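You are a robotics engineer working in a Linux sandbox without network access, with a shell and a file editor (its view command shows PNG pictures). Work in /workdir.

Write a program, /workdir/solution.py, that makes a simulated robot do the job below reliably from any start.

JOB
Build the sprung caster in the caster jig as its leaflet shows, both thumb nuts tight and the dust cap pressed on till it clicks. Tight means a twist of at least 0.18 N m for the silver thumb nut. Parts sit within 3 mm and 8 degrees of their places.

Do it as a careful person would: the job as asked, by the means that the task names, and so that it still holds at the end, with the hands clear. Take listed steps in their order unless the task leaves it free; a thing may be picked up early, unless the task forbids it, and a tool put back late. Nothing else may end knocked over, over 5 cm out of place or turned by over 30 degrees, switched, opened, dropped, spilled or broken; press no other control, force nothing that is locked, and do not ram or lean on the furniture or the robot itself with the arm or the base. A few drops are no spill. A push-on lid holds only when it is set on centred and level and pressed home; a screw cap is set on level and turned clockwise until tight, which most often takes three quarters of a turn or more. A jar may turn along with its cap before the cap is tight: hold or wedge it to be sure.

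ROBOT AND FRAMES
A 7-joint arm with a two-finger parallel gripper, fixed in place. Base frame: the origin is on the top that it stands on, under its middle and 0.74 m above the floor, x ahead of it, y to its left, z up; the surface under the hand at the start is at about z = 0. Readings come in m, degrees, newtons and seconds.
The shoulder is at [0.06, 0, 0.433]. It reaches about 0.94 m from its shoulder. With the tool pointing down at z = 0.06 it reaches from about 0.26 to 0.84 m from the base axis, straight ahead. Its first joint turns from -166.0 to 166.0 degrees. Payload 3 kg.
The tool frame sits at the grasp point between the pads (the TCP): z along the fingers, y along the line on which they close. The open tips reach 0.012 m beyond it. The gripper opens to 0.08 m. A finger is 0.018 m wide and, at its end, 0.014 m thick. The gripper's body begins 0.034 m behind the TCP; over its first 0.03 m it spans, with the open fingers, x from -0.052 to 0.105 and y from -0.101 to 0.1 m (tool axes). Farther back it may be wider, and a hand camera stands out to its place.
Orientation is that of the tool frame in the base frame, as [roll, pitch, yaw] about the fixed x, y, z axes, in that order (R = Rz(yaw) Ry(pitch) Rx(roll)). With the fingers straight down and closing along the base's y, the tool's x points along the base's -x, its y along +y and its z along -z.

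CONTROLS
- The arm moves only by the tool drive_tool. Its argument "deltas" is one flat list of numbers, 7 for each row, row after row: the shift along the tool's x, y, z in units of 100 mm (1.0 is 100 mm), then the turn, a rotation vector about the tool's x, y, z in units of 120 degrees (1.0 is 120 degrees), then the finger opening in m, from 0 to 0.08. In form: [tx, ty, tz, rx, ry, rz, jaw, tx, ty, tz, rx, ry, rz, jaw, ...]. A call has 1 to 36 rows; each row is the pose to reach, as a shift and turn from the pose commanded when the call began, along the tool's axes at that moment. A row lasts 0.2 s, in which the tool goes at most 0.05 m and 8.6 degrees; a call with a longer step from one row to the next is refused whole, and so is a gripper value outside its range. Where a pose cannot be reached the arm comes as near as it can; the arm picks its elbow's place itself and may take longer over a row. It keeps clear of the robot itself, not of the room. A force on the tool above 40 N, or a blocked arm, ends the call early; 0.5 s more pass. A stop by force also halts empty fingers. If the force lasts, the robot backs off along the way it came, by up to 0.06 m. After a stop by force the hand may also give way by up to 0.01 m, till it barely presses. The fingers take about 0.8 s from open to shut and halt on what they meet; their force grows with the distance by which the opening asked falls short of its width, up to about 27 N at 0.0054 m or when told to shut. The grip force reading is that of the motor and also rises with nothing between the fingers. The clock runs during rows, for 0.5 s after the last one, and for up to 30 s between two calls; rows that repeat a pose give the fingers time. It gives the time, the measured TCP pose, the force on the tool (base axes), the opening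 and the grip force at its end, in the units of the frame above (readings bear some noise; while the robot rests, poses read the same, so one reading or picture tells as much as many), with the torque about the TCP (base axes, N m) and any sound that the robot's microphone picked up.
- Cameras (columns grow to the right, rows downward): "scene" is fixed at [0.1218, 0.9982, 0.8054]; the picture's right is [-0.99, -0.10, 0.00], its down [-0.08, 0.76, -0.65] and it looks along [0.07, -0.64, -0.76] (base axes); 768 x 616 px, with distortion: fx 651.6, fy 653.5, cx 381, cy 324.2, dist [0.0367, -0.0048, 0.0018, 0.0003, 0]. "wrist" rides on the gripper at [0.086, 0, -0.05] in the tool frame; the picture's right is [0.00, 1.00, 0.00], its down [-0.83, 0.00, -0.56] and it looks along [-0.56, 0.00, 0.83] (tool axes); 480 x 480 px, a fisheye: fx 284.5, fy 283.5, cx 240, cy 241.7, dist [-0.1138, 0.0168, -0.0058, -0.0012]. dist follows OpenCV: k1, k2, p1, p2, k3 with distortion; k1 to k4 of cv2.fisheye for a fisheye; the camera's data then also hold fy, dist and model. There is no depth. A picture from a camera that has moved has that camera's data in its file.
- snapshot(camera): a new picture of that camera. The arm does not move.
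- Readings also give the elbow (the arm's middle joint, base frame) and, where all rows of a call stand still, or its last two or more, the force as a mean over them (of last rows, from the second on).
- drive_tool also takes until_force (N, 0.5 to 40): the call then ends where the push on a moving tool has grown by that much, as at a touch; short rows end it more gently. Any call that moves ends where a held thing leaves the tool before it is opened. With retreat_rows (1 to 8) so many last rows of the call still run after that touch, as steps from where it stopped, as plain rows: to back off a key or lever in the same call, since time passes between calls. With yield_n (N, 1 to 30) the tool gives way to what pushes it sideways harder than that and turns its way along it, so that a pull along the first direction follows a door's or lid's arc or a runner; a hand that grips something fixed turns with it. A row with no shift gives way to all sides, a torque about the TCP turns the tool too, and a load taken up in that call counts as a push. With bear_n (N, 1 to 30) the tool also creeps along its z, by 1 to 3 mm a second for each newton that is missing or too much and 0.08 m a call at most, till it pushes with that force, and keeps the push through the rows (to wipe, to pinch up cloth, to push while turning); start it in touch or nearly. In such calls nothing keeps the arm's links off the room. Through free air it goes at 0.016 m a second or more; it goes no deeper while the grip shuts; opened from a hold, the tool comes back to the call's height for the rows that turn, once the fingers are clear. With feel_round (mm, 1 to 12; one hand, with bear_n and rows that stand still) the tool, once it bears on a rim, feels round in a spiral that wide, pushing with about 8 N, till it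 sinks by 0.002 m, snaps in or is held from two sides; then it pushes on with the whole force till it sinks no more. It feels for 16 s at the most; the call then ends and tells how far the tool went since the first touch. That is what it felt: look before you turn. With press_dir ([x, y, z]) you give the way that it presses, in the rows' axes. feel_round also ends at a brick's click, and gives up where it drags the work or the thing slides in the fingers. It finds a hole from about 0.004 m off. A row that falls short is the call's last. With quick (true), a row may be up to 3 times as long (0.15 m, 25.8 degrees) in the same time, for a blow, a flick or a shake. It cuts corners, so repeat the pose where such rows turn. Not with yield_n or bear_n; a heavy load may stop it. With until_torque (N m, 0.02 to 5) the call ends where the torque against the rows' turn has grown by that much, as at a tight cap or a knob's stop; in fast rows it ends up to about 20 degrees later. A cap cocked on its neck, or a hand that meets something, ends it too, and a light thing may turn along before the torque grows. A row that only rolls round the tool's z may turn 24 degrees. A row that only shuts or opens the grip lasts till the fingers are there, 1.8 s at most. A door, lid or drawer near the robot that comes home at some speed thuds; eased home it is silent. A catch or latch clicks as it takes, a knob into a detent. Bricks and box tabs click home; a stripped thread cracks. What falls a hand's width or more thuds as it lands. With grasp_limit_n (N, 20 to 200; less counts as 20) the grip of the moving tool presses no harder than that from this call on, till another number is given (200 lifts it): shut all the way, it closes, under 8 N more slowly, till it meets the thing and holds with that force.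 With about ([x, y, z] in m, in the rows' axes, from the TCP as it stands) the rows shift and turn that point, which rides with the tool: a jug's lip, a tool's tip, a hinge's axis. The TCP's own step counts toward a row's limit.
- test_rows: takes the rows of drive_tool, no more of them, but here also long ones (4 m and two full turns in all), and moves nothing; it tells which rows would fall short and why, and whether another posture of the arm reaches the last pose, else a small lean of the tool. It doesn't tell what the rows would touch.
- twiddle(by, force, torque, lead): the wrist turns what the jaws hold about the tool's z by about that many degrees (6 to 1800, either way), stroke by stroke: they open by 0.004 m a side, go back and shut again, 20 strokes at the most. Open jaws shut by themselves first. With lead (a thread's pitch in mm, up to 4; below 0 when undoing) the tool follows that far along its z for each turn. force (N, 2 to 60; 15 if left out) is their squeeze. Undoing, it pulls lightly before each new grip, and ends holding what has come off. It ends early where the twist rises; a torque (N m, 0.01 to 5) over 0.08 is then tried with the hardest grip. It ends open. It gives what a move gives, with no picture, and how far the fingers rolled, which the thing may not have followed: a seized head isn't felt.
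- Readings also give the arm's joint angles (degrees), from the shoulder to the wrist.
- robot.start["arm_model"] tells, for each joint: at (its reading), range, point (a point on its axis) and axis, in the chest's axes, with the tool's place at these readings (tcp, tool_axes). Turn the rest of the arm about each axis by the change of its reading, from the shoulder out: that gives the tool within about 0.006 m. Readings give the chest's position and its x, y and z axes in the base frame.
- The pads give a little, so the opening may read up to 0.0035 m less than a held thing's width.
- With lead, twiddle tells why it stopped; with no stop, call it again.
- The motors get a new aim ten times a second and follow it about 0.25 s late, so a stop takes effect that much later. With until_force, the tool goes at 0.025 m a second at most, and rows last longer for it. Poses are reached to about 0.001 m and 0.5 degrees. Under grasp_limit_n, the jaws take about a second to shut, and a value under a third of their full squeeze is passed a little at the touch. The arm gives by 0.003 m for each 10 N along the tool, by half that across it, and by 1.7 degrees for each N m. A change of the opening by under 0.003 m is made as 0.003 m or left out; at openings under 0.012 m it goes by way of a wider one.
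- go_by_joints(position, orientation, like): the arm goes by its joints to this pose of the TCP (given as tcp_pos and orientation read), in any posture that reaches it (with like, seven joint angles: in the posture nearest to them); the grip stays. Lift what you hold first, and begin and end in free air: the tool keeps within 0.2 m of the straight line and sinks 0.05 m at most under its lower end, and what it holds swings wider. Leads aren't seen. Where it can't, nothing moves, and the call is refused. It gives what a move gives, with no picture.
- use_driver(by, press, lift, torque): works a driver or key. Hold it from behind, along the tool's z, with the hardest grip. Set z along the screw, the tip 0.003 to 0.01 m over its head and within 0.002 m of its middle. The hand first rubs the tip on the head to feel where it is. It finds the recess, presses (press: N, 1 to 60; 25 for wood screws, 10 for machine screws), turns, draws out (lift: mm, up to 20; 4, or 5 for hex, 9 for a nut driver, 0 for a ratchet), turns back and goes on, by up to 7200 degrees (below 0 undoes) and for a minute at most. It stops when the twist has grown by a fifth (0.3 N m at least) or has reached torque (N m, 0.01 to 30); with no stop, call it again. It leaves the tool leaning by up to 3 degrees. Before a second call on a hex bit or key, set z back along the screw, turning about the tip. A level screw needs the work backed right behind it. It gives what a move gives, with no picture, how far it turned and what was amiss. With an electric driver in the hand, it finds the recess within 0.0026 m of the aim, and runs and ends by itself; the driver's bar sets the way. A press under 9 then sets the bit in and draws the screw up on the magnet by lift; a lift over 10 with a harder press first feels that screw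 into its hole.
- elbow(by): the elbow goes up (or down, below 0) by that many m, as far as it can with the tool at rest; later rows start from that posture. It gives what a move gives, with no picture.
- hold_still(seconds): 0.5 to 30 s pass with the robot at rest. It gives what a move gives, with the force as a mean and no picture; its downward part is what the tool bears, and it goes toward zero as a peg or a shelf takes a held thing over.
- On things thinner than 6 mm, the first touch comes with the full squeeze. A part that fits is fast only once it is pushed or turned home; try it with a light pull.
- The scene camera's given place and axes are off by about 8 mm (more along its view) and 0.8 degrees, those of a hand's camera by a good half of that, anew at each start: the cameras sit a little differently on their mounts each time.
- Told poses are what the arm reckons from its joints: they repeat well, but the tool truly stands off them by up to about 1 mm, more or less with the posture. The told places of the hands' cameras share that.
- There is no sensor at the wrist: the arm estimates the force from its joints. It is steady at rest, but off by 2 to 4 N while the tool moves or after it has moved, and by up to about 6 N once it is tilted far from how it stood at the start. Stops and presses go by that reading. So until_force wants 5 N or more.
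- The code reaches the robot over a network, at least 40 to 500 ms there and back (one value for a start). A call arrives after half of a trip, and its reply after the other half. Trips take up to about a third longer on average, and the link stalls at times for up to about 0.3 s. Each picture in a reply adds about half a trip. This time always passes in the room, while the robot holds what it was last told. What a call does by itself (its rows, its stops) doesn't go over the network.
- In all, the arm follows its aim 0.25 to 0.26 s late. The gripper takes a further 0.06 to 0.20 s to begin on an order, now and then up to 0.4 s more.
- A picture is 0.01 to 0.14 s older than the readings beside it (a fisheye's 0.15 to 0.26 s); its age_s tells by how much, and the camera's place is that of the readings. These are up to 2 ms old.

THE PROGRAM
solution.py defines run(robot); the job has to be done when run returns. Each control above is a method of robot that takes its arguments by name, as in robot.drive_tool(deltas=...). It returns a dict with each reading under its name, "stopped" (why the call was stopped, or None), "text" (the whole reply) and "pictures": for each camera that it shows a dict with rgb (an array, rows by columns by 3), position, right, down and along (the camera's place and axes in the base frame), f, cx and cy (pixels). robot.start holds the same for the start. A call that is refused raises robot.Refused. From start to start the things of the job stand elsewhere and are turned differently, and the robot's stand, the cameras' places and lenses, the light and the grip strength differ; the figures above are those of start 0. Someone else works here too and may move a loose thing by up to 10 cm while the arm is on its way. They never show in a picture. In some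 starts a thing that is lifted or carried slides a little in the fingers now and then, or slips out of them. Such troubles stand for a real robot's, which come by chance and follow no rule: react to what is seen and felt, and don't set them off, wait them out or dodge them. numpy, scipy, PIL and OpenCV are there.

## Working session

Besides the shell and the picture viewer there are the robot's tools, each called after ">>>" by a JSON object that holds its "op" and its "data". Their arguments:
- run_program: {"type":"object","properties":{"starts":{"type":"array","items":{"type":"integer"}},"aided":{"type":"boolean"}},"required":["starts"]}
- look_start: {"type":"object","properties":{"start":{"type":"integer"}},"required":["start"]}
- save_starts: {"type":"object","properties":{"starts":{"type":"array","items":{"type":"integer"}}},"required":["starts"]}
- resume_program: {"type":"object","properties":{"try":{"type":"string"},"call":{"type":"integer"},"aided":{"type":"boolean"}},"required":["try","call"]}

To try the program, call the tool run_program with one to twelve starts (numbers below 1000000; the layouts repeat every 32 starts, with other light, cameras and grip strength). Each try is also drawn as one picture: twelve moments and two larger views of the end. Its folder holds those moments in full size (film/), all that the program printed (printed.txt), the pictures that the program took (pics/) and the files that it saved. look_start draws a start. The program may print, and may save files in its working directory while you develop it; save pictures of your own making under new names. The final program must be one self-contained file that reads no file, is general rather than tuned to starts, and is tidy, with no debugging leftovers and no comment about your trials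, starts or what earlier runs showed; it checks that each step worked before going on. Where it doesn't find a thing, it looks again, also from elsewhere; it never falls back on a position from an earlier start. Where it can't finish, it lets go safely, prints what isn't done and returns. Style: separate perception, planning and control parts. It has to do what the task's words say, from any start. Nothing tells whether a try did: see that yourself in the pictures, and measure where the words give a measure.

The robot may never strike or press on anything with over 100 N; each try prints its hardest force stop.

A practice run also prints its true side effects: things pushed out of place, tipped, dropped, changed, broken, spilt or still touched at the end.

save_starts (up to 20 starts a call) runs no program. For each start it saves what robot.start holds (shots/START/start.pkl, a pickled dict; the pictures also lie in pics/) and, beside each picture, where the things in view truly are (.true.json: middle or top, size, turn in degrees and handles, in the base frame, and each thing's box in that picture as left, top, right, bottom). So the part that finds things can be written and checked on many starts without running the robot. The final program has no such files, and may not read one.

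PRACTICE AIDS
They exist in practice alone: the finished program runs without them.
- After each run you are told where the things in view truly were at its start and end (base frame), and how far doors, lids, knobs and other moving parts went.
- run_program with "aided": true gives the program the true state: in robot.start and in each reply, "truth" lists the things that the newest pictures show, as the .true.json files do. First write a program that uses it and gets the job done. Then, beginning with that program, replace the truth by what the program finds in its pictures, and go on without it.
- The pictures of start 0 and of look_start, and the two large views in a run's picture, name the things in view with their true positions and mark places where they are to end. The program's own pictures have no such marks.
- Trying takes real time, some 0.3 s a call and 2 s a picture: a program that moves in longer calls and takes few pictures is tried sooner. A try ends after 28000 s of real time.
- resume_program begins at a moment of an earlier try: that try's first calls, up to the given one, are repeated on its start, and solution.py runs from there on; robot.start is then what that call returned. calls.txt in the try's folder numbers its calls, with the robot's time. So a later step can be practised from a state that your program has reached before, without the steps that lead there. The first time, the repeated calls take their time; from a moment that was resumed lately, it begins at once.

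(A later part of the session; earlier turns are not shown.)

```bash
cd /workdir; cat src/60_routes.py src/65_grips.py src/70_arm.py src/75_rig.py
```

```text
# =============================================================================
# Planning: routes and places to look from
# =============================================================================

ROW_TIME, ROW_TURN = 0.2, 8.0
CAMERA_PLACE, CAMERA_TILT = np.array([0.086, 0.0, -0.05]), 34.2


def line(start, end, speed):
    """The rows of a straight move."""
    turning = np.linalg.norm(rotation_vector(inverse(start) @ end)) / ROW_TURN
    count = int(np.ceil(max(distance(start[:3, 3], end[:3, 3]) / (speed * ROW_TIME), turning, 1) - 1e-6))
    return [between(start, end, (k + 1) / count) for k in range(count)]


def looking_at(point, facing, pitch, slant, range_):
    """The tool's pose from which the camera sees the point that far off, slant degrees from straight down."""
    hand = hand_pose((0, 0, 0), facing, pitch)
    sight = apply(turn("z", facing) @ turn("y", -slant), -UP)
    return pose(np.asarray(point) - range_ * sight - apply(hand, CAMERA_PLACE)) @ hand


def in_sight(bench, tool, points, farthest):
    """Which of the points the hand's camera would show well: from above, not too far off and with nothing in front."""
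    camera = tool @ pose(CAMERA_PLACE) @ turn("y", -CAMERA_TILT)
    sight = apply(inverse(camera), points)
    length = np.linalg.norm(sight, axis=1)
    seen = (sight[:, 2] > 0.72 * length) & (sight[:, 0] > -0.22 * length) & (length < farthest)
    seen &= camera[2, 3] - points[:, 2] > 0.75 * length
    for shape, where in bench.blockers():
        seen[seen] = ~shape.hides(apply(inverse(where), points[seen]), apply(inverse(where), camera[:3, 3]))
    return seen


class Router:
    """Finds ways for the hand that the arm can follow and that touch nothing."""

    def __init__(self, kinematics):
        self.kinematics = kinematics

    def _polar(self, tool):
        """Radius, bearing, height, twist and lean: in these terms a straight line swings round the shoulder."""
        kin = self.kinematics
        bearing, twist = kin.bearing(tool[:3, 3]), kin.twist(tool)
        lean = rotation_vector(inverse(hand_pose((0, 0, 0), bearing + twist)) @ pose(axes=tool[:3, :3]))
        return np.array([distance(tool[:2, 3], kin.shoulder[:2]), bearing, tool[2, 3], twist, *lean])

    def _cartesian(self, polar):
        radius, bearing, height, twist, *lean = polar
        spot = self.kinematics.shoulder * [1, 1, 0] + apply(turn("z", bearing), [radius, 0, height])
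        return hand_pose(spot, bearing + twist) @ nudge([0, 0, 0, *np.radians(lean)])

    def _swing(self, a, b, speed):
        count = 1
        while True:
            path = [self._cartesian(a + (b - a) * k / count) for k in range(count + 1)]
            steps = [inverse(p) @ q for p, q in zip(path, path[1:])]
            excess = max(max(np.linalg.norm(s[:3, 3]) / (speed * ROW_TIME), np.linalg.norm(rotation_vector(s)) / ROW_TURN)
                         for s in steps)
            if excess <= 1:
                return path[1:]
            count = int(np.ceil(count * excess))

    def reaches(self, obstacles, tool):
        joints = self.kinematics.solve(tool)
        return joints is not None and obstacles.arm_is_clear(self.kinematics, joints)

    def _passable(self, obstacles, start, path, opening, load):
        """Room to spare is asked for everywhere but close to the two ends."""
        ends = [(p[:3, 3], obstacles.room(p, opening, load)) for p in (start, path[-1])]
        joints = self.kinematics.solve(start)
        for before, tool in zip([start] + path, path):
            for probe in (between(before, tool, 0.5), tool):
                needed = min([0.012] + [min(room, 0.012) - 0.002 + 0.1 * distance(probe[:3, 3], end) for end, room in ends])
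                if obstacles.room(probe, opening, load) < needed:
                    return False
            joints = self.kinematics.solve(tool) if joints is None else self.kinematics.follow(tool, joints)
            if joints is None or not obstacles.arm_is_clear(self.kinematics, joints):
                return False
        return True

    def routes(self, obstacles, start, goal, opening, load=None, speed=0.2):
        """Clear ways from start to goal as rows, the most direct first."""
        a, b = self._polar(start), self._polar(goal)
        options = [[]]
        for height in (0.13, 0.17, 0.22, 0.28, 0.34):
            for near, far, upright in ((0.0, 1.0, 1), (0.33, 0.70, 1), (0.36, 0.62, 0)):
                vias = [np.array([np.clip(p[0], near, far), p[1], max(p[2], height), p[3], *p[4:] * upright]) for p in (a, b)]
                if not any(np.allclose(vias, other) for other in [[a, b]] + options[1:]):
                    options.append(vias)
        for vias in options:
            stops = [a] + vias + [b]
            legs = [self._swing(p, q, speed) for p, q in zip(stops, stops[1:]) if not np.allclose(p, q)]
            path = [tool for leg in legs for tool in leg][:-1] + [goal]
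            if self._passable(obstacles, start, path, opening, load):
                yield path

    def viewpoints(self, obstacles, point, facing, range_, slant=10.0, opening=0.08):
        """Tool poses that give a clear sight of the point, those nearest to the wished view first."""
        wishes = [(abs(swing) / 60 + abs(pitch) / 25 + abs(more_slant) / 15 + farther / 0.04, swing, pitch, more_slant, farther)
                  for swing in range(-180, 180, 30) for pitch in (0, -15, 15, -30) for more_slant in (0, 15, 30)
                  for farther in (0, 0.04, 0.09)]
        blockers = obstacles.bench.blockers()
        surround = np.asarray(point) + np.vstack([np.column_stack([circle(0.02, count=6), np.zeros(6)]), [0, 0, 0]])
        for _, swing, pitch, more_slant, farther in sorted(wishes):
            if not -18 < CAMERA_TILT - pitch - slant - more_slant < 34:
                continue
            tool = looking_at(point, facing + swing, pitch, slant + more_slant, range_ + farther)
            eye = apply(tool, CAMERA_PLACE)
            hidden = sum(shape.hides(apply(inverse(where), surround), apply(inverse(where), eye)) for shape, where in blockers)
            if hidden[-1] or np.count_nonzero(hidden) > 2 or tool[2, 3] < 0.1:
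                continue
            if obstacles.room(tool, opening) > 0.012 and self.reaches(obstacles, tool):
                yield tool

    def lookouts(self, obstacles, start, points, range_, opening):
        """Tool poses from which many of the points show, the most rewarding first, each with those that it shows."""
        aims = points[np.unique(np.round(points[:, :2] / (0.25 * range_)), axis=0, return_index=True)[1]]
        options = []
        for aim in aims:
            for twist, pitch, slant in ((0, 10, 10), (0, -10, 30), (70, 10, 10), (-70, 10, 10), (110, 0, 25), (-100, 0, 25)):
                tool = looking_at(aim, self.kinematics.bearing(aim) + twist, pitch, slant, range_)
                seen = in_sight(obstacles.bench, tool, points, 1.3 * range_)
                effort = 1 + distance(start[:3, 3], tool[:3, 3]) + abs(twist - self.kinematics.twist(start)) / 400
                options.append((seen.sum() / effort, tool, seen))
        for gain, tool, seen in sorted(options, key=lambda option: -option[0]):
            if gain > 0 and obstacles.room(tool, opening) > 0.02 and self.reaches(obstacles, tool):
                yield tool, seen


# =============================================================================
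# Planning: how to take hold of a part and where to let go of it
# =============================================================================

# For round parts: the width, the height on the axis where the pads meet it, and how far that spot
# may lie beyond the TCP, the best first (mm).
ROUND_GRIPS = {
    "spacer": (14.2, 0, (8, 10)), "bearing": (21.2, 0, (8, 11)), "tube": (12.5, 0, (7, 10)),
    "wheel": (57.4, 0, (5, 7)), "bumper": (21.2, 8, (2, 6)), "nut": (25.2, 3, (5, 7)),
    "barrel": (31.4, 0, (3, 6)), "cap": (31.2, 2, (3, 6)),
}
# For the others: the width, the spot between the pads, the heading of the line they close on, the depths.
FLAT_GRIPS = {
    "studded leg": [(72.2, (31.0, 9.0, 42), 16.2, (0, 8)), (34.5, (64.9, 5.0, 38), 102.5, (0, 5))],
    "plain leg": [(46.5, (27.0, 2.6, 3), 95.5, (6, 8))],
    "crown": [(30.0, (22, 0, 28), 90, (5, 0))],
}
HOVER = 0.05


class Grip:
    """A way to hold a part: the tool's pose in the part's frame."""

    def __init__(self, tool, width, cost, style):
        self.tool, self.width, self.cost, self.style = tool, width * MM, cost, style
        self.wide = min(self.width + 0.014, 0.08)
        self.loose = min(self.width + 0.006, 0.08)


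@lru_cache(None)
def grips(kind):
    """Every grip on this kind of part. Grips of one style differ only by a turn about a round part's axis."""
    if kind in ROUND:
        width, height, depths = ROUND_GRIPS[kind]
        spots = [(width, (0, 0, height), closing, depths, 0) for closing in range(0, 360, 15)]
        pitches = range(-170, 181, 10)
    else:
        spots = [(width, spot, closing + flip, depths, rank + flip / 1e4)
                 for rank, (width, spot, closing, depths) in enumerate(FLAT_GRIPS[kind]) for flip in (0, 180)]
        pitches = range(-50, 51, 10)
    found = [Grip(hand_pose(np.array(spot) * MM, closing - 90, pitch) @ shift(z=-depth * MM), width,
                  rank + 0.3 * order, (rank, pitch, depth))
             for width, spot, closing, depths, rank in spots for pitch in pitches for order, depth in enumerate(depths)]
    one_of_each = {grip.style: grip for grip in found}
    body = hand_boxes()
    gap = {style: gaps_to(body, apply(inverse(grip.tool), SHAPES[kind].points)).min() for style, grip in one_of_each.items()}
    return [grip for grip in found if gap[grip.style] > 0.003]


def way_in(tool):
    """The upward direction along which the open fingers pass on both sides of a part."""
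    return unit(UP - tool[:3, 1] * tool[2, 1])


def awkwardness(kinematics, tool):
    """A cost for leaning and twisting the hand; infinite where it would lean too far."""
    lean, roll = angle_between(tool[:3, 2], -UP), abs(90 - angle_between(tool[:3, 1], UP))
    if lean > 65 or roll > 28:
        return np.inf
    twist = kinematics.twist(tool)
    return lean / 15 + roll / 10 + abs(twist - 25) / 200 + max(abs(twist - 45) - 115, 0) / 15


class Plan:
    """The part's pose as the grip reckons it, the grip, and where the part is to be let go.

    For a seat, the target is in the seat's frame and "short" tells how far before it the hand must stop.
    For a place on the bench it is in the base frame.
    """

    def __init__(self, where, grip, target, short=0.0, parks=False):
        self.where, self.grip, self.target, self.short, self.parks = where, grip, target, short, parks


class GripPlanner:
    """Plans the moving of one part to its seat, by way of a free place on the bench if need be."""

    def __init__(self, router, bench, thing, seat):
        self.router, self.bench, self.thing, self.seat = router, bench, thing, seat
        self.obstacles = Obstacles(bench, (thing,))
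        self.can_take = lru_cache(None)(self._can_take)
        self.poses = alike_poses(thing.kind, thing.pose)
        self.options = [(grip.cost + awkwardness(router.kinematics, where @ grip.tool), index, grip)
                        for index, where in enumerate(self.poses) for grip in grips(thing.kind)
                        if (where[2, :3] @ grip.tool[:3, 2]) < -0.4]
        self.options = sorted((o for o in self.options if np.isfinite(o[0])), key=lambda o: o[0])

    def _is_free(self, tool, opening, way, length):
        """Whether the hand can get to this pose from that far along the way."""
        path = [pose(way * d) @ tool for d in np.linspace(0, length, 5)]
        return (all(self.obstacles.room(p, opening) >= 0 for p in path)
                and all(self.router.reaches(self.obstacles, p) for p in (path[0], path[-1])))

    def _can_take(self, index, grip):
        tool = self.poses[index] @ grip.tool
        return self._is_free(tool, grip.wide, way_in(tool), HOVER)

    def seating(self, grip):
        """The best turn of the part in its seat for this grip, as (cost, turn, short), or None."""
        home, way = self.bench.home(self.seat)
        options = []
        for spin in range(0, 360, 15) if self.thing.kind in ROUND else [0]:
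            tool = home @ turn("z", spin) @ grip.tool
            cost = awkwardness(self.router.kinematics, tool)
            if not np.isfinite(cost) or (self.thing.kind == "nut" and grip.style[1]):
                continue
            for short in np.arange(0, self.seat.drop + 1e-6, 0.001):
                room = self.obstacles.room(pose(way * short) @ tool, grip.loose)
                if room >= 0:
                    options.append((cost + short / 0.02 - min(room, 0.004) / 0.004, spin, short))
                    break
        for cost, spin, short in sorted(options):
            tool = pose(way * short) @ home @ turn("z", spin) @ grip.tool
            if self._is_free(tool, grip.loose, way, self.seat.lead + 0.02 - short) and self._is_free(tool, grip.loose, UP, HOVER):
                return cost, turn("z", spin), short
        return None

    def direct(self):
        """Plans that bring the part straight to its seat, the best first."""
        home, _ = self.bench.home(self.seat)
        spins = [turn("z", a) for a in (range(0, 360, 30) if self.thing.kind in ROUND else [0])]
        seatings, plans = {}, []
        for cost, index, grip in self.options:
            if len(plans) == 8:
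                break
            if grip.style in seatings and seatings[grip.style][1] is None:
                continue
            if min((home @ spin @ grip.tool)[2, 2] for spin in spins) > -0.6 or not self.can_take(index, grip):
                continue
            if grip.style not in seatings:
                seatings[grip.style] = grip, self.seating(grip)
            model, seating = seatings[grip.style]
            if seating is not None:
                plan = Plan(self.poses[index], grip, seating[1] @ model.tool @ inverse(grip.tool), seating[2])
                plans.append((cost + seating[0], plan))
        return [plan for _, plan in sorted(plans, key=lambda p: p[0])]

    def _free_places(self):
        """Places on the bare bench, well within reach, the roomiest first."""
        grid = np.stack(np.meshgrid(np.arange(-0.33, 0.34, 0.015), np.arange(BENCH_FRONT + 0.12, 0.2, 0.015), [0]), -1)
        places = apply(self.bench.jig, grid.reshape(-1, 3)) * [1, 1, 0]
        radius = np.linalg.norm((places - self.router.kinematics.shoulder)[:, :2], axis=1)
        places = places[(radius > 0.33) & (radius < 0.62) & (self.bench.floor(places) == 0)]
        low = self.obstacles.points[self.obstacles.points[:, 2] < 0.15]
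        gap = cKDTree(low[:, :2]).query(places[:, :2])[0]
        merit = np.minimum(gap, 0.11) - 0.1 * np.linalg.norm(places - self.bench.jig[:3, 3], axis=1)
        chosen = []
        for k in np.argsort(-merit):
            if gap[k] > 0.03 and all(distance(places[k], other) > 0.04 for other in chosen):
                chosen.append(places[k])
        return chosen[:12]

    def _parking(self, grip, pitch, places):
        """A pose in which to stand the part on the bench with the hand pitched so, or None."""
        kinematics, points = self.router.kinematics, self.thing.shape.points
        for place in places:
            for twist in (0, 45, -45, 90, -90, 135, 180):
                held = hand_pose((0, 0, 0), kinematics.bearing(place) + twist, pitch) @ inverse(grip.tool)
                outline = apply(held, points)
                target = pose(place - [*outline.mean(0)[:2], outline[:, 2].min()]) @ held
                fall = max(-self.obstacles.floor_room(target @ grip.tool, grip.loose), 0)
                if fall > 0.003:
                    break
                tool = pose(UP * (fall + 1e-6)) @ target @ grip.tool
                apart = cKDTree(apply(target, points)).query(self.obstacles.points, distance_upper_bound=0.02)[0].min()
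                if apart > 0.015 and self._is_free(tool, grip.wide, UP, HOVER):
                    return target
        return None

    def _amiss(self, grip, pitch):
        """A cost for how far from the right way up the part comes to lie when it is set down with the hand pitched so."""
        up, wanted = (hand_pose((0, 0, 0), 0, pitch) @ inverse(grip.tool))[2, :3], self.bench.home(self.seat)[0][2, :3]
        amiss = abs(angle_between(up, UP) - angle_between(wanted, UP)) if self.thing.kind in ROUND else angle_between(up, wanted)
        return amiss / 4 + abs(pitch) / 60

    def by_parking(self):
        """Plans that set the part down again, within easy reach and as near to the right way up as can be."""
        places, parkings = self._free_places(), {}
        options = [(cost + self._amiss(grip, pitch), index, grip, pitch)
                   for cost, index, grip in self.options for pitch in range(-50, 71, 10)]
        for _, index, grip, pitch in sorted(options, key=lambda o: o[0]):
            key = grip.style, pitch
            if key in parkings and parkings[key] is None or not self.can_take(index, grip):
                continue
            if key not in parkings:
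                target = self._parking(grip, pitch, places)
                parkings[key] = None if target is None else target @ grip.tool
            if parkings[key] is not None:
                yield Plan(self.poses[index], grip, parkings[key] @ inverse(grip.tool), parks=True)

    def resting_place(self, grip):
        """A pose in which to set down the part that is held so, as near to upright as can be, or None."""
        places = self._free_places()
        pitches = sorted(range(-50, 71, 10), key=lambda pitch: self._amiss(grip, pitch))
        return next((t for t in (self._parking(grip, pitch, places) for pitch in pitches) if t is not None), None)


# =============================================================================
# Control: moving the arm and the gripper
# =============================================================================

class Setback(Exception):
    """A step didn't work, but may be tried again."""


class Arm:
    """The robot's controls in terms of poses in the base frame."""

    MAX_ROWS = 36

    def __init__(self, robot):
        self.robot = robot
        self.kinematics = Kinematics(robot.start)
        self.clicked = False
        self._note(robot.start)
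        self.aim = self.tool
        self.jaw = float(np.clip(self.width, 0, 0.08))

    def _note(self, reading):
        self.reading = reading
        self.tool = measured_pose(reading)
        self.width = reading["gripper_width"]
        self.force = np.array(reading["wrist_force"])
        self.joints = np.radians(reading["joint angles"])
        self.clicked |= any(sound in str(reading.get("heard")) for sound in ("snap", "click"))
        return reading

    def act(self, control, **arguments):
        """Call a control that moves the arm by itself."""
        reading = self._note(getattr(self.robot, control)(**arguments))
        self.aim = self.tool
        return reading

    def picture(self, camera):
        return self.robot.snapshot(camera=camera)["pictures"][camera]

    def _deltas(self, path):
        deltas, turned = [], np.zeros(3)
        for step in (inverse(self.aim) @ p for p in path):
            short_way = rotation_vector(step)
            turned = min((short_way, short_way - 360 * unit(short_way)), key=lambda way: distance(way, turned))
            deltas += [*(step[:3, 3] * 10), *(turned / 120), self.jaw]
        return [float(value) for value in deltas]

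    def drive(self, path, **options):
        """Go through these poses, one a row. Returns why the arm stopped early, or None."""
        for first in range(0, len(path), self.MAX_ROWS):
            rows = path[first:first + self.MAX_ROWS]
            reading = self._note(self.robot.drive_tool(deltas=self._deltas(rows), **options))
            gap = inverse(rows[-1]) @ self.tool
            astray = np.linalg.norm(gap[:3, 3]) > 0.012 or np.linalg.norm(rotation_vector(gap)) > 4
            if reading["stopped"] or astray or "bear_n" in options:
                self.aim = self.tool
                return reading["stopped"] or ("fell short" if astray and "bear_n" not in options else None)
            self.aim = rows[-1]
        return None

    def can_drive(self, path):
        """Ask the robot whether it would get through these poses."""
        picked = np.unique(np.linspace(0, len(path) - 1, min(len(path), 30)).round().astype(int))
        try:
            reply = self.robot.test_rows(deltas=self._deltas([path[k] for k in picked]))
        except self.robot.Refused:
            return True
        return "would fall short" not in reply["text"]

    def change_posture(self, joints):
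        """Take up these joint angles, which leave the tool where it is."""
        try:
            self.act("go_by_joints", position=list(self.reading["tcp_pos"]), orientation=list(self.reading["orientation"]),
                     like=np.degrees(joints).tolist())
        except self.robot.Refused:
            self.act("elbow", by=0.3)

    def move(self, target, speed=0.15, rest=0, **options):
        return self.drive(line(self.aim, target, speed) + [target] * rest, **options)

    def grip(self, opening, **options):
        """Set the fingers' opening and wait for them."""
        self.jaw = float(np.clip(opening, 0, 0.08))
        self.drive([self.aim] * 3, **options)
        return self.width


class Rig:
    """The arm with its cameras, moving about the bench without touching anything."""

    def __init__(self, robot):
        self.arm = Arm(robot)
        self.router = Router(self.arm.kinematics)
        self.correction = np.eye(4)
        self.bench = None
        self.held, self.in_hand = None, None

    def obstacles(self, *without):
        return Obstacles(self.bench, (self.held, *without))

    def load(self):
        return None if self.held is None else apply(self.in_hand, self.held.shape.points)

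    def snap(self, point=None):
        """A picture from where the hand is; given the point that it is about, the things round that count as blockers."""
        view = hand_view(self.arm.picture("wrist"), self.arm.tool, self.arm.width, self.correction)
        if self.bench is not None:
            view.blockers += self.bench.blockers() + ([] if point is None else self.bench.neighbours(point))
        return view

    def _right_elbow(self):
        """Bring the elbow back over the shoulder when it has wandered aside and the hand has room to sway."""
        arm, plain = self.arm, self.arm.kinematics.solve(self.arm.aim)
        if self.held is None and plain is not None and abs(plain[2] - arm.joints[2]) > np.radians(20):
            swaying = [arm.kinematics.chain(joints)[0] for joints in np.linspace(arm.joints, plain, 6)]
            if min(self.obstacles().room(tool, arm.jaw) for tool in swaying) > 0.025:
                arm.change_posture(plain)

    def travel(self, goal, onward=()):
        """Go to the goal, if there is a clear way from which the arm could also go onward. Tells whether it went."""
        self._right_elbow()
        routes = self.router.routes(self.obstacles(), self.arm.aim, goal, max(self.arm.jaw, self.arm.width), self.load())
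        for path in islice(routes, 4):
            if self.arm.can_drive(path + list(onward)):
                stop = self.arm.drive(path + [goal] * 2)
                if stop:
                    raise Setback(f"the arm stopped on its way: {stop}")
                return True
        return False

    def look(self, point, facing=None, range_=0.17, slant=10.0):
        """A picture of the point from the best place that the hand can get to."""
        facing = heading(-self.arm.aim[:3, 0]) if facing is None else facing
        viewpoints = self.router.viewpoints(self.obstacles(), point, facing, range_, slant, self.arm.jaw)
        for tool in islice(viewpoints, 10):
            if self.travel(tool):
                return self.snap(point)
        raise Setback("there is no place to look from")

    def sweep(self, points, range_):
        """Pictures, one after the other, that between them show nearly all of these points."""
        enough = 0.01 * len(points)
        while len(points) > enough:
            lookouts = self.router.lookouts(self.obstacles(), self.arm.aim, points, range_, self.arm.jaw)
            seen = next((seen for tool, seen in islice(lookouts, 10) if seen.sum() > enough / 2 and self.travel(tool)), None)
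            if seen is None:
                return
            points = points[~seen]
            yield self.snap()

    def calibrate(self):
        """Look at the jig from several sides, to learn its pose and how the hand's camera sits. Tells whether that worked."""
        top = apply(self.bench.jig, [0, 0, JIG_TOP * MM])
        bearing = self.arm.kinematics.bearing(top)
        views = []
        for twist, pitch, slant, range_ in ((0, 0, 20, 0.2), (-70, -15, 40, 0.19), (-70, 25, 0, 0.17), (0, 25, 10, 0.16),
                                            (20, -15, 45, 0.2), (80, 20, 5, 0.17), (120, 0, 25, 0.18)):
            tool = looking_at(top, bearing + twist, pitch, slant, range_)
            if self.obstacles().room(tool, self.arm.jaw) > 0.01 and self.travel(tool):
                views.append(self.snap())
        if len(views) < 4:
            return False
        correction, jig, support = calibrate(views, self.bench.jig)
        if support > 0.5:
            self.correction, self.bench.jig = correction, jig
        return support > 0.5
```

```bash
cd /workdir; cat src/80_scout.py src/85_handler.py src/90_job.py dev/tracing.py dev/lg dev/vw.py dev/ed.py
```

```text
# =============================================================================
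# Control: looking for things
# =============================================================================

class Scout:
    """Finds things with the cameras and keeps the record of the bench up to date."""

    WHOLE_BENCH = (-0.46, 0.6, BENCH_FRONT, 0.3)

    def __init__(self, rig):
        self.rig = rig

    def _spot_jig(self):
        """The jig's pose from the better of the two cameras' pictures, or None."""
        found = []
        for view in (View(self.rig.arm.picture("scene")), self.rig.snap()):
            where, support = find_jig(view, pose(view.at_height(view.centre, 0)), 0.35, 180)
            top = view.at_height(view.project(apply(where, UP * JIG_TOP * MM)), JIG_TOP * MM)
            found.append((support, shift(*top[:2]) @ turn("z", heading(where[:3, 0]))))
        support, where = max(found, key=lambda f: f[0])
        return where if support > 0.4 else None

    def find_jig(self):
        """Find and measure the jig; if it doesn't show, draw the hand back and look other ways."""
        rig, arm = self.rig, self.rig.arm
        bearing = arm.kinematics.bearing(arm.tool[:3, 3])
        aloft = arm.kinematics.shoulder * [1, 1, 0] + apply(turn("z", bearing), [0.33, 0, 0.38])
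        for twist in (None, 0, 70, -70, 130):
            if twist is not None:
                arm.move(pose(arm.aim[:3, 3] * [1, 1, 0] + aloft * UP, arm.aim[:3, :3]))
                arm.move(hand_pose(aloft, bearing + twist), rest=2)
            jig = self._spot_jig()
            if jig is not None:
                rig.bench = Bench(jig)
                if rig.calibrate():
                    return
        raise Setback("the jig can't be found")

    def survey(self):
        bench = self.rig.bench
        views = list(self.rig.sweep(bench.spots(WORK_AREA), 0.33))
        if views:
            take_stock(bench, views)

    def inspect(self, thing):
        """Close pictures that bear the part out, with its pose renewed from them, or None."""
        rig, middle = self.rig, thing.middle
        views = [rig.look(middle)]
        if thing.steady and track(thing, views, (10, 8, 6, 4, 3, 2, 2)):
            return views
        facing = heading(-rig.arm.aim[:3, 0])
        views.append(rig.look(middle, facing + (-80 if rig.arm.kinematics.twist(rig.arm.aim) > 30 else 80), 0.15, 35))
        found = [Sighting(rig.bench, views, thing.kind, thing.pose), examine(rig.bench, views, thing.kind, middle)]
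        sighting = max(filter(None, found), key=lambda s: s.merit)
        if sighting.merit < 0.5:
            return None
        thing.pose, thing.steady = sighting.pose, sighting.flat
        return views

    def search(self, kind):
        """Look for the missing parts of this kind: round the place where one was last seen, then farther afield."""
        bench = self.rig.bench
        nearby = [(bench.area_round(bench.last_seen[kind], 0.15), 0.22)] if kind in bench.last_seen else []
        for area, range_ in nearby + [(WORK_AREA, 0.25), (self.WHOLE_BENCH, 0.33)]:
            views = list(self.rig.sweep(bench.spots(area), range_))
            for sighting in sightings(bench, views, kind, area) if views else []:
                thing = Thing(kind, sighting.pose, steady=False)
                if self.inspect(thing):
                    bench.things.append(thing)
                if bench.missing(kind) <= 0:
                    return

    def locate(self, kind):
        """A loose part of this kind, freshly seen from close by, and the pictures of it."""
        bench = self.rig.bench
        for attempt in range(4):
            if bench.missing(kind) > 0:
                self.search(kind)
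            if not bench.loose(kind):
                break
            thing = min(bench.loose(kind), key=lambda t: distance(t.middle, bench.jig[:3, 3]))
            views = self.inspect(thing)
            if views:
                return thing, views
            if attempt == 0:
                self.survey()
            else:
                bench.lose(thing, thing.middle)
        raise Setback(f"no {kind} can be found")

    def check(self, thing, seat):
        """How far the part that was just let go stands out of its seat, and the pictures that show it."""
        rig, bench = self.rig, self.rig.bench
        middle = apply(bench.home(seat)[0], thing.shape.middle)
        thing.pose, views = bench.home(seat)[0], []
        for attempt in range(3):
            views.append(rig.look(middle, heading(-rig.arm.aim[:3, 0]) + 90, 0.15, 35) if attempt else rig.snap(middle))
            gap, where, support = gap_in_seat(bench, views, seat)
            if support > 0.45 and (gap < 0.002 or attempt):
                thing.pose, thing.steady = where, gap < 0.002
                return gap, views
        bench.lose(thing, middle)
        raise Setback(f"the {seat.name} doesn't show in its seat")


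# =============================================================================
# Control: handling the parts
# =============================================================================

class Handler:
    """Takes parts, sets them down, puts them into their seats and fastens them."""

    PITCH, TIGHT = 1.25, 0.25

    def __init__(self, rig):
        self.rig, self.arm = rig, rig.arm
        self.grip = None

    def _move(self, target, speed, **options):
        """A move that has to go through."""
        stop = self.arm.move(target, speed, **options)
        if stop:
            raise Setback(f"the hand was held up: {stop}")

    def _rise(self):
        arm = self.arm
        way = way_in(arm.aim)
        arm.move(pose(way * 0.02) @ arm.aim, 0.04)
        arm.move(pose(way * (HOVER - 0.02)) @ arm.aim, rest=2)

    def _check_hold(self):
        """Make sure that the part is still between the fingers."""
        rig = self.rig
        if self.arm.width < self.grip.width - 0.006:
            thing, rig.held = rig.held, None
            rig.bench.lose(thing, self.arm.tool[:3, 3])
            raise Setback(f"the {thing.kind} has slipped out of the fingers")

    def _follow(self, thing, views):
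        views.append(self.rig.snap(thing.middle))
        if not track(thing, views):
            thing.steady = False
            raise Setback(f"the {thing.kind} is not where it was")

    def grasp(self, thing, grip, views):
        """Close the fingers on the part. Tells whether the hand could get to it at all."""
        rig, arm = self.rig, self.arm
        way = way_in(thing.pose @ grip.tool)

        def tool(height):
            return pose(way * height) @ thing.pose @ grip.tool

        self.grip, arm.jaw = grip, grip.wide
        if not rig.travel(tool(HOVER), onward=[tool(0)]):
            return False
        self._follow(thing, views)
        try:
            self._move(tool(0.03), 0.1, rest=1)
            self._move(tool(0), 0.025, rest=2, until_force=10)
            self._follow(thing, views)
            if abs(arm.grip(0) - grip.width) > 0.004:
                raise Setback(f"the fingers closed to {arm.width / MM:.1f} mm, which is not the {thing.kind}")
        except Setback:
            thing.steady = False
            arm.grip(grip.wide)
            self._rise()
            raise
        in_hand = inverse(arm.tool) @ thing.pose
        centred = shift(y=-apply(in_hand, grip.tool[:3, 3])[1]) @ in_hand
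        rig.held = thing
        rig.in_hand, _ = track_in_hand(thing.shape, rig.snap(thing.middle), centred, (1, 1, 0.1, 0.5, 0.3, 1.5))
        return True

    def lift(self):
        self.rig.bench.empty_holders.add(self.rig.held.holder)
        self._rise()
        self._check_hold()

    def release(self):
        """Let go and draw the hand clear, with the wrist turned well back from its stops."""
        rig, arm = self.rig, self.arm
        rig.held.pose = arm.tool @ rig.in_hand
        arm.grip(self.grip.loose)
        rig.held = None
        self._rise()
        wrist = np.degrees(arm.joints[6])
        if not -185 < wrist < 95:
            arm.move(arm.aim @ turn("z", np.clip(wrist, -150, 60) - wrist), rest=2)

    def _look_at_load(self):
        """Take a picture and renew from it how the part sits in the fingers."""
        rig = self.rig
        self._check_hold()
        view = rig.snap()
        rig.in_hand, support = track_in_hand(rig.held.shape, view, rig.in_hand, (0.3, 0.3, 1.5, 0.3, 2, 0.3))
        view.blockers.append((rig.held.shape, view.tool @ rig.in_hand))
        return view

    def park(self, target):
        """Stand the part on the bench in that pose."""
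        rig, arm, thing = self.rig, self.arm, self.rig.held

        def tool(height):
            return pose(UP * height) @ target @ inverse(rig.in_hand)

        if not rig.travel(tool(HOVER), onward=[tool(0)]):
            raise Setback("there is no way to the free place")
        self._look_at_load()
        self._move(tool(0.005), 0.06, rest=1)
        arm.move(tool(-0.002), 0.004, until_force=6)
        self._check_hold()
        thing.steady = False
        self.release()

    def _seat_tool(self, seat, plan, gap):
        """The tool's pose with the part that far out of its seat."""
        home, way = self.rig.bench.home(seat)
        return pose(way * gap) @ home @ plan.target @ inverse(self.rig.in_hand)

    def _gap(self, seat):
        home, way = self.rig.bench.home(seat)
        return float((self.arm.tool @ self.rig.in_hand - home)[:3, 3] @ way)

    def _line_up(self, seat, plan):
        """Bring the part in front of its seat, and measure both from there."""
        rig = self.rig
        if not rig.travel(self._seat_tool(seat, plan, seat.lead + 0.012), onward=[self._seat_tool(seat, plan, plan.short)]):
            raise Setback(f"there is no way to the {seat.name}'s seat")
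        view = self._look_at_load()
        if rig.bench.fitted():
            track_assembly(rig.bench, [view])
        self._move(self._seat_tool(seat, plan, seat.lead + 0.002), 0.03, rest=1)

    def push(self, seat, plan):
        """Slide the part in, slowly wherever it may touch. Tells whether it got as far as it should."""
        bottom = plan.short or seat.bottom
        legs = [(seat.lead - 0.005, 0.004), (bottom + 0.004, 0.01), (bottom - (0.001 if plan.short else seat.play), 0.003)]
        for gap, speed in legs:
            if gap < self._gap(seat) and self.arm.move(self._seat_tool(seat, plan, gap), speed, until_force=seat.force):
                break
        self._check_hold()
        return self._gap(seat) < bottom + 0.003

    def insert(self, seat, plan):
        for _ in range(3):
            self._line_up(seat, plan)
            if self.push(seat, plan):
                return
            self.arm.move(self._seat_tool(seat, plan, seat.lead + 0.012), 0.03)
        raise Setback(f"the {seat.name} jams")

    def _twist(self, degrees, torque):
        """Turn the gripped nut slowly clockwise. Tells whether it stood up to that torque."""
        arm = self.arm
        return bool(arm.drive([arm.aim @ turn("z", a) for a in np.arange(2, degrees + 1, 2)], until_torque=torque))

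    def screw(self):
        """Run the nut down and tighten it. Tells whether it then withstands the test torque."""
        arm = self.arm
        for _ in range(8):
            arm.act("twiddle", by=720, force=15, torque=0.22, lead=self.PITCH)
            if arm.reading["stopped"]:
                arm.jaw = arm.width
                wrist = np.degrees(arm.joints[6])
                arm.move(arm.aim @ turn("z", min(wrist, 50) - wrist))
                arm.grip(0)
                self._twist(30, 0.45)
                if self._twist(20, self.TIGHT):
                    return True
        return False

    def press(self, seat, plan):
        """Press the cap on, harder and harder. Tells whether it clicked."""
        arm = self.arm
        for force in (14, 20, 28):
            arm.move(self._seat_tool(seat, plan, self._gap(seat) - 0.01), 0.004, until_force=force)
            if arm.clicked:
                return True
        return False

    def recover(self, seat):
        """After a setback, set down whatever the hand still holds."""
        rig = self.rig
        if rig.held is not None:
            self._check_hold()
            target = GripPlanner(rig.router, rig.bench, rig.held, seat).resting_place(self.grip)
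            if target is None:
                raise Setback("there is no free place on the bench")
            self.park(target)


# =============================================================================
# The job
# =============================================================================

class Job:
    """Builds the caster, seat after seat."""

    def __init__(self, robot):
        self.rig = Rig(robot)
        self.scout, self.handler = Scout(self.rig), Handler(self.rig)
        self.plans = {}

    def _pick_up(self, thing, seat, views):
        planner = GripPlanner(self.rig.router, self.rig.bench, thing, seat)
        for plan in chain(planner.direct(), islice(planner.by_parking(), 8)):
            thing.pose = plan.where
            if self.handler.grasp(thing, plan.grip, views):
                self.handler.lift()
                return plan
        raise Setback(f"the hand can't get at the {thing.kind}")

    def _fasten(self, seat, plan):
        if seat.kind == "nut":
            return self.handler.screw()
        return self.handler.press(seat, plan) if seat.kind == "cap" else True

    def _fit(self, thing, seat, plan):
        """Put the held part into its seat and see that it is home; grip it and try again if it is not."""
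        self.rig.arm.clicked = False
        self.handler.insert(seat, plan)
        for _ in range(3):
            fast = self._fasten(seat, plan)
            self.handler.release()
            gap, views = self.scout.check(thing, seat)
            if fast and gap < 0.002:
                thing.seat, self.plans[seat] = seat, plan
                return
            if plan.short or not self.handler.grasp(thing, plan.grip, views):
                break
            self.handler.push(seat, plan)
        raise Setback(f"the {seat.name} doesn't go home")

    def fill(self, seat):
        for _ in range(8):
            try:
                self.handler.recover(seat)
                thing, views = self.scout.locate(seat.kind)
                plan = self._pick_up(thing, seat, views)
                if plan.parks:
                    self.handler.park(plan.target)
                else:
                    return self._fit(thing, seat, plan)
            except Setback as setback:
                print(f"{seat.name}: {setback}")
        raise Setback(f"the {seat.name} could not be fitted")

    def build(self):
        self.scout.find_jig()
        self.scout.survey()
        for seat in SEATS:
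            self.fill(seat)


def run(robot):
    job = Job(robot)
    try:
        job.build()
        print("The caster is built.")
    except (Setback, robot.Refused) as reason:
        print(f"Not finished: {reason}")
"""dev only: logs what the job does, saves views and checkpoints"""
import lib
from harness import *
import traceback
LOG=[]; STATE={}
def log(*a):
    R=STATE['R']; print(f"[{R.n} t{STATE['rig'].arm.reading['clock']:.0f}]",*a,file=STATE['f'],flush=True)
def mm(v): return np.round(np.asarray(v)*1000,1)
def dp(A,B,shape=None):
    m=np.zeros(3) if shape is None else shape.middle
    return f"d{mm(apply(B,m)-apply(A,m))} r{np.round(rotation_vector(B@inverse(A)),1)}"
def tru(kind,near):
    c=[t for t in getattr(STATE['R'],'last_truth',[]) if KINDS.get(t['name'])==kind]
    if not c: return ''
    t=min(c,key=lambda t:distance(t['centre'],near)); return f" TRUE{mm(t['centre']-near)} tilt {t['tilt']}"
def wrap(owner,name,after=None,before=None):
    f=getattr(owner,name)
    def g(*a,**k):
        b=before(*a,**k) if before else None
        t=time.time()
        try: r=f(*a,**k)
        except Setback as e:
            if after: log(name,'!!',e)
            raise
        if after:
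            m=after(r,b,*a,**k)
            if m is not None: log(name,m,f'({time.time()-t:.0f}s)' if time.time()-t>8 else '')
        return r
    setattr(owner,name,g)
def vn(views): return 'v'+','.join(str(getattr(v,'number','?')) for v in views)
def snapped(v,b,rig,point=None):
    v.number=STATE['R'].n
    pickle.dump(dict(tool=v.tool,width=rig.arm.width,corr=rig.correction,point=point,jig=rig.bench and rig.bench.jig,colour=rig.bench and rig.bench.colour,
        held=rig.held and rig.held.kind,in_hand=rig.in_hand,things=rig.bench and [(t.kind,t.pose,t.seat and t.seat.name,t is rig.held) for t in rig.bench.things]),open(f'v{v.number:03d}.pkl','wb'))
def install():
    if STATE.get('installed'): return
    STATE['installed']=1
    wrap(Rig,'snap',snapped)
    wrap(Rig,'calibrate',lambda r,b,rig:f'{r} {p6(rig.correction)}')
    wrap(Rig,'travel',lambda r,b,rig,goal,onward=():None if r else f'NO WAY to {mm(goal[:3,3])} twist {rig.arm.kinematics.twist(goal):.0f} lean {angle_between(goal[:3,2],-UP):.0f}')
    wrap(Arm,'change_posture',lambda r,b,arm,j:f'{b} -> {np.degrees(arm.joints).round()}',lambda arm,j:np.degrees(arm.joints).round())
    wrap(Arm,'drive',lambda r,b,arm,path,**k:None if not r and not arm.reading.get('heard') else f"{str(r)[:70]} F{arm.force} w{arm.width*1000:.1f} {k} {arm.reading.get('heard') or ''} {[l for l in arm.reading['text'].splitlines() if 'hardest' in l]}")
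    wrap(Arm,'act',lambda r,b,arm,c,**k:f"{c} {r.get('fingers rolled')} {r['stopped']} z{arm.tool[2,3]*1000:.1f} j7 {np.degrees(arm.joints[6]):.0f} {r.get('heard') or ''}")
    wrap(lib,'take_stock',lambda r,b,bench,views:vn(views)+' '+'; '.join(f'{t.kind} {mm(t.middle)}{tru(t.kind,t.middle)}' for t in bench.things if t.holder is None and t.seat is None))
    wrap(lib,'sightings',lambda r,b,bench,views,kind,area:f"{kind} {[(round(float(s.merit),2),mm(s.middle).round().tolist()) for s in r]}")
    wrap(lib,'track',lambda r,b,t,views,*a:f"{t.kind} {vn(views)} {r} {dp(b,t.pose,t.shape)} s{support_for(t.shape,views[-1],t.pose):.2f}{tru(t.kind,t.middle)}",lambda t,*a:t.pose)
    wrap(Scout,'inspect',lambda r,b,s,t:f"{t.kind} {r and vn(r)} {dp(b,t.pose,t.shape)} at {mm(t.middle)} tilt {angle_between(t.pose[:3,2],UP):.0f} steady {t.steady} s{r and round(fit(t.shape,r,t.pose,(.1,)*6,(2,))[1],2)}{tru(t.kind,t.middle)}",lambda s,t:t.pose)
    wrap(lib,'track_assembly',lambda r,b,bench,views:f"{vn(views)} {dp(b,bench.pose_of('studded leg'))} s{r:.2f}",lambda bench,views:bench.pose_of('studded leg'))
    wrap(lib,'track_in_hand',lambda r,b,shape,view,ih,*a:f"{vn([view])} {dp(ih,r[0],shape)} s{r[1]:.2f}"+tru(STATE['rig'].held.kind,apply(view.tool@r[0],shape.middle)))
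    wrap(lib,'gap_in_seat',lambda r,b,bench,views,seat:f"{seat.name} {vn(views)} gap {r[0]*1000:.1f} {dp(bench.home(seat)[0],r[1])} s{r[2]:.2f}{tru(seat.kind,apply(r[1],SHAPES[seat.kind].middle))}")
    wrap(Handler,'grasp',lambda r,b,h,t,g,v:f"{t.kind} {r} style {g.style} w{h.arm.width*1000:.1f} twist {h.arm.kinematics.twist(h.arm.tool):.0f} lean {angle_between(h.arm.tool[:3,2],-UP):.0f}")
    wrap(Handler,'push',lambda r,b,h,seat,plan:f"{seat.name} {r} gap {h._gap(seat)*1000:.1f} short {plan.short*1000:.0f} twist {h.arm.kinematics.twist(h.arm.tool):.0f} F{h.arm.force}")
    wrap(Handler,'park',lambda r,b,h,*a:'done')
    wrap(Handler,'_twist',lambda r,b,h,d,t:f'{t} {r} turned {np.degrees(h.arm.joints[6]-b):.0f}',lambda h,d,t:h.arm.joints[6])
    wrap(Handler,'_check_hold',lambda *a:None)
    def ck(job,seat):
        log('=====',seat.name); R=job.rig.arm.robot; job.rig.arm.robot=None
        try: pickle.dump((R.n,job,SEATS),open(f'ck{SEATS.index(seat):02d}.pkl','wb'))
        finally: job.rig.arm.robot=R
    def budget(scout,kind):
        STATE['searches']=STATE.get('searches',0)+1
        if STATE['searches']>3: raise RuntimeError('too many searches')
    wrap(Scout,'search',lambda r,b,s,k:k,budget)
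    wrap(Job,'fill',lambda *a:None,ck)
def begin(robot,job=None,n=0):
    install(); R=STATE['R']=Counted(robot,n); STATE['f']=open('log.txt','a')
    if job is None: job=Job(R)
    job.rig.arm.robot=R; STATE['rig']=job.rig
    return job
def traced_run(robot):
    t0=time.time(); job=begin(robot); Job.__init__=lambda s,r:s.__dict__.update(job.__dict__)
    try: lib.run(STATE['R'])
    except Exception: log(traceback.format_exc()); print(traceback.format_exc()[-300:])
    log('END'); print(f'real {time.time()-t0:.0f}s')
def resumed(robot,path):
    n,job,seats=pickle.load(open(path,'rb')); SEATS[:]=seats
    for t in job.rig.bench.things: t.shape=SHAPES[t.kind]
    return begin(robot,job,n)
#!/bin/bash
# lg RUN FROM [N]: condensed log
f=/workdir/runs/$1/log.txt
sed -n "/$2/,\$p" $f | grep -v -e go_by -e change_posture | sed -e 's/stopped in row \([0-9]*\): the force on the tool changed by as much as was aske[^F]*/force@\1 /' -e 's/  */ /g' -e 's/\[ /[/g' -e 's/ \]/]/g' -e 's/ tilt 0//g' -e 's/\[\]//' | uniq -f2 | cut -c1-${W:-170} | head -${3:-40}
"""dev: load traced views.  python vw.py RUN n n n ... -> dev/v.png crops with model overlay"""
from devlib import *
def rundir(r): return glob.glob(f'/workdir/runs/{r}')[0] if '_' in r else r
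def tv(run,n):
    d=rundir(run); m=pickle.load(open(f'{d}/v{n:03d}.pkl','rb'))
    num=lambda f:int(''.join(c for c in f.split('/')[-1] if c.isdigit()))
    back=sorted(map(num,glob.glob(d+'/v*.pkl')))[::-1].index(n); f=sorted(glob.glob(d+'/pics/*_wrist.json'),key=num)[::-1][back]
    p=json.load(open(f)); p['rgb']=cv2.imread(f[:-4]+'png')[:,:,::-1].copy()
    v=hand_view(p,m['tool'],m['width'],m['corr']); v.meta=m; v.number=n
    if m['jig'] is not None:
        b=Bench(m['jig']); b.colour=m['colour']
        for k,P,seat,held in m['things']:
            t=Thing(k,P); t.seat=next((s for s in SEATS if s.name==seat),None); b.things.append(t)
            if held: v.held=t
        v.bench=b; v.blockers+=b.blockers()+([] if m['point'] is None else b.neighbours(m['point']))
    return v
def crop(v,point,size=120,sc=3,items=(),gamma=.7):
    if items: return draw(v,items,size,sc,centre=v.project(point),gamma=gamma)
    o=v.project(point)-size/2; M=np.array([[sc,0,-o[0]*sc],[0,sc,-o[1]*sc]],float)
    im=cv2.warpAffine(np.ascontiguousarray(v.rgb[:,:,::-1]),M,(int(size*sc),int(size*sc)),flags=cv2.INTER_CUBIC)
    return (255*(im/255.)**gamma).astype(np.uint8)
def save(ims,n): cv2.imwrite('/workdir/dev/v.png',mont(ims,n))
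if __name__=='__main__':
    size=int(sys.argv[1]); ims=[]
    for a in sys.argv[2:]:
        if '_' in a: run=a; continue
        v=tv(run,int(a)); p=v.meta['point']
        if p is None: p=apply(v.tool,[0,0,.012])
        ims.append(crop(v,p,size,360/size)); cv2.putText(ims[-1],a,(4,14),0,.5,(0,255,255),1)
    save(ims,min(len(ims),4))
import glob
def ed(prefix,*pairs):
    p=glob.glob(f'/workdir/src/{prefix}*')[0] if prefix[0].isdigit() else prefix; s=open(p).read()
    for a,b in zip(pairs[::2],pairs[1::2]):
        assert s.count(a)==1,(s.count(a),a[:80]); s=s.replace(a,b)
    open(p,'w').write(s)
def cut(prefix,first,last,new):
    """replace from the start of `first` up to (not including) `last`; last=None: to the end"""
    p=glob.glob(f'/workdir/src/{prefix}*')[0]; s=open(p).read(); assert s.count(first)==1,first
    i=s.index(first); j=len(s) if last is None else s.index(last,i+1); open(p,'w').write(s[:i]+new+s[j:])
```

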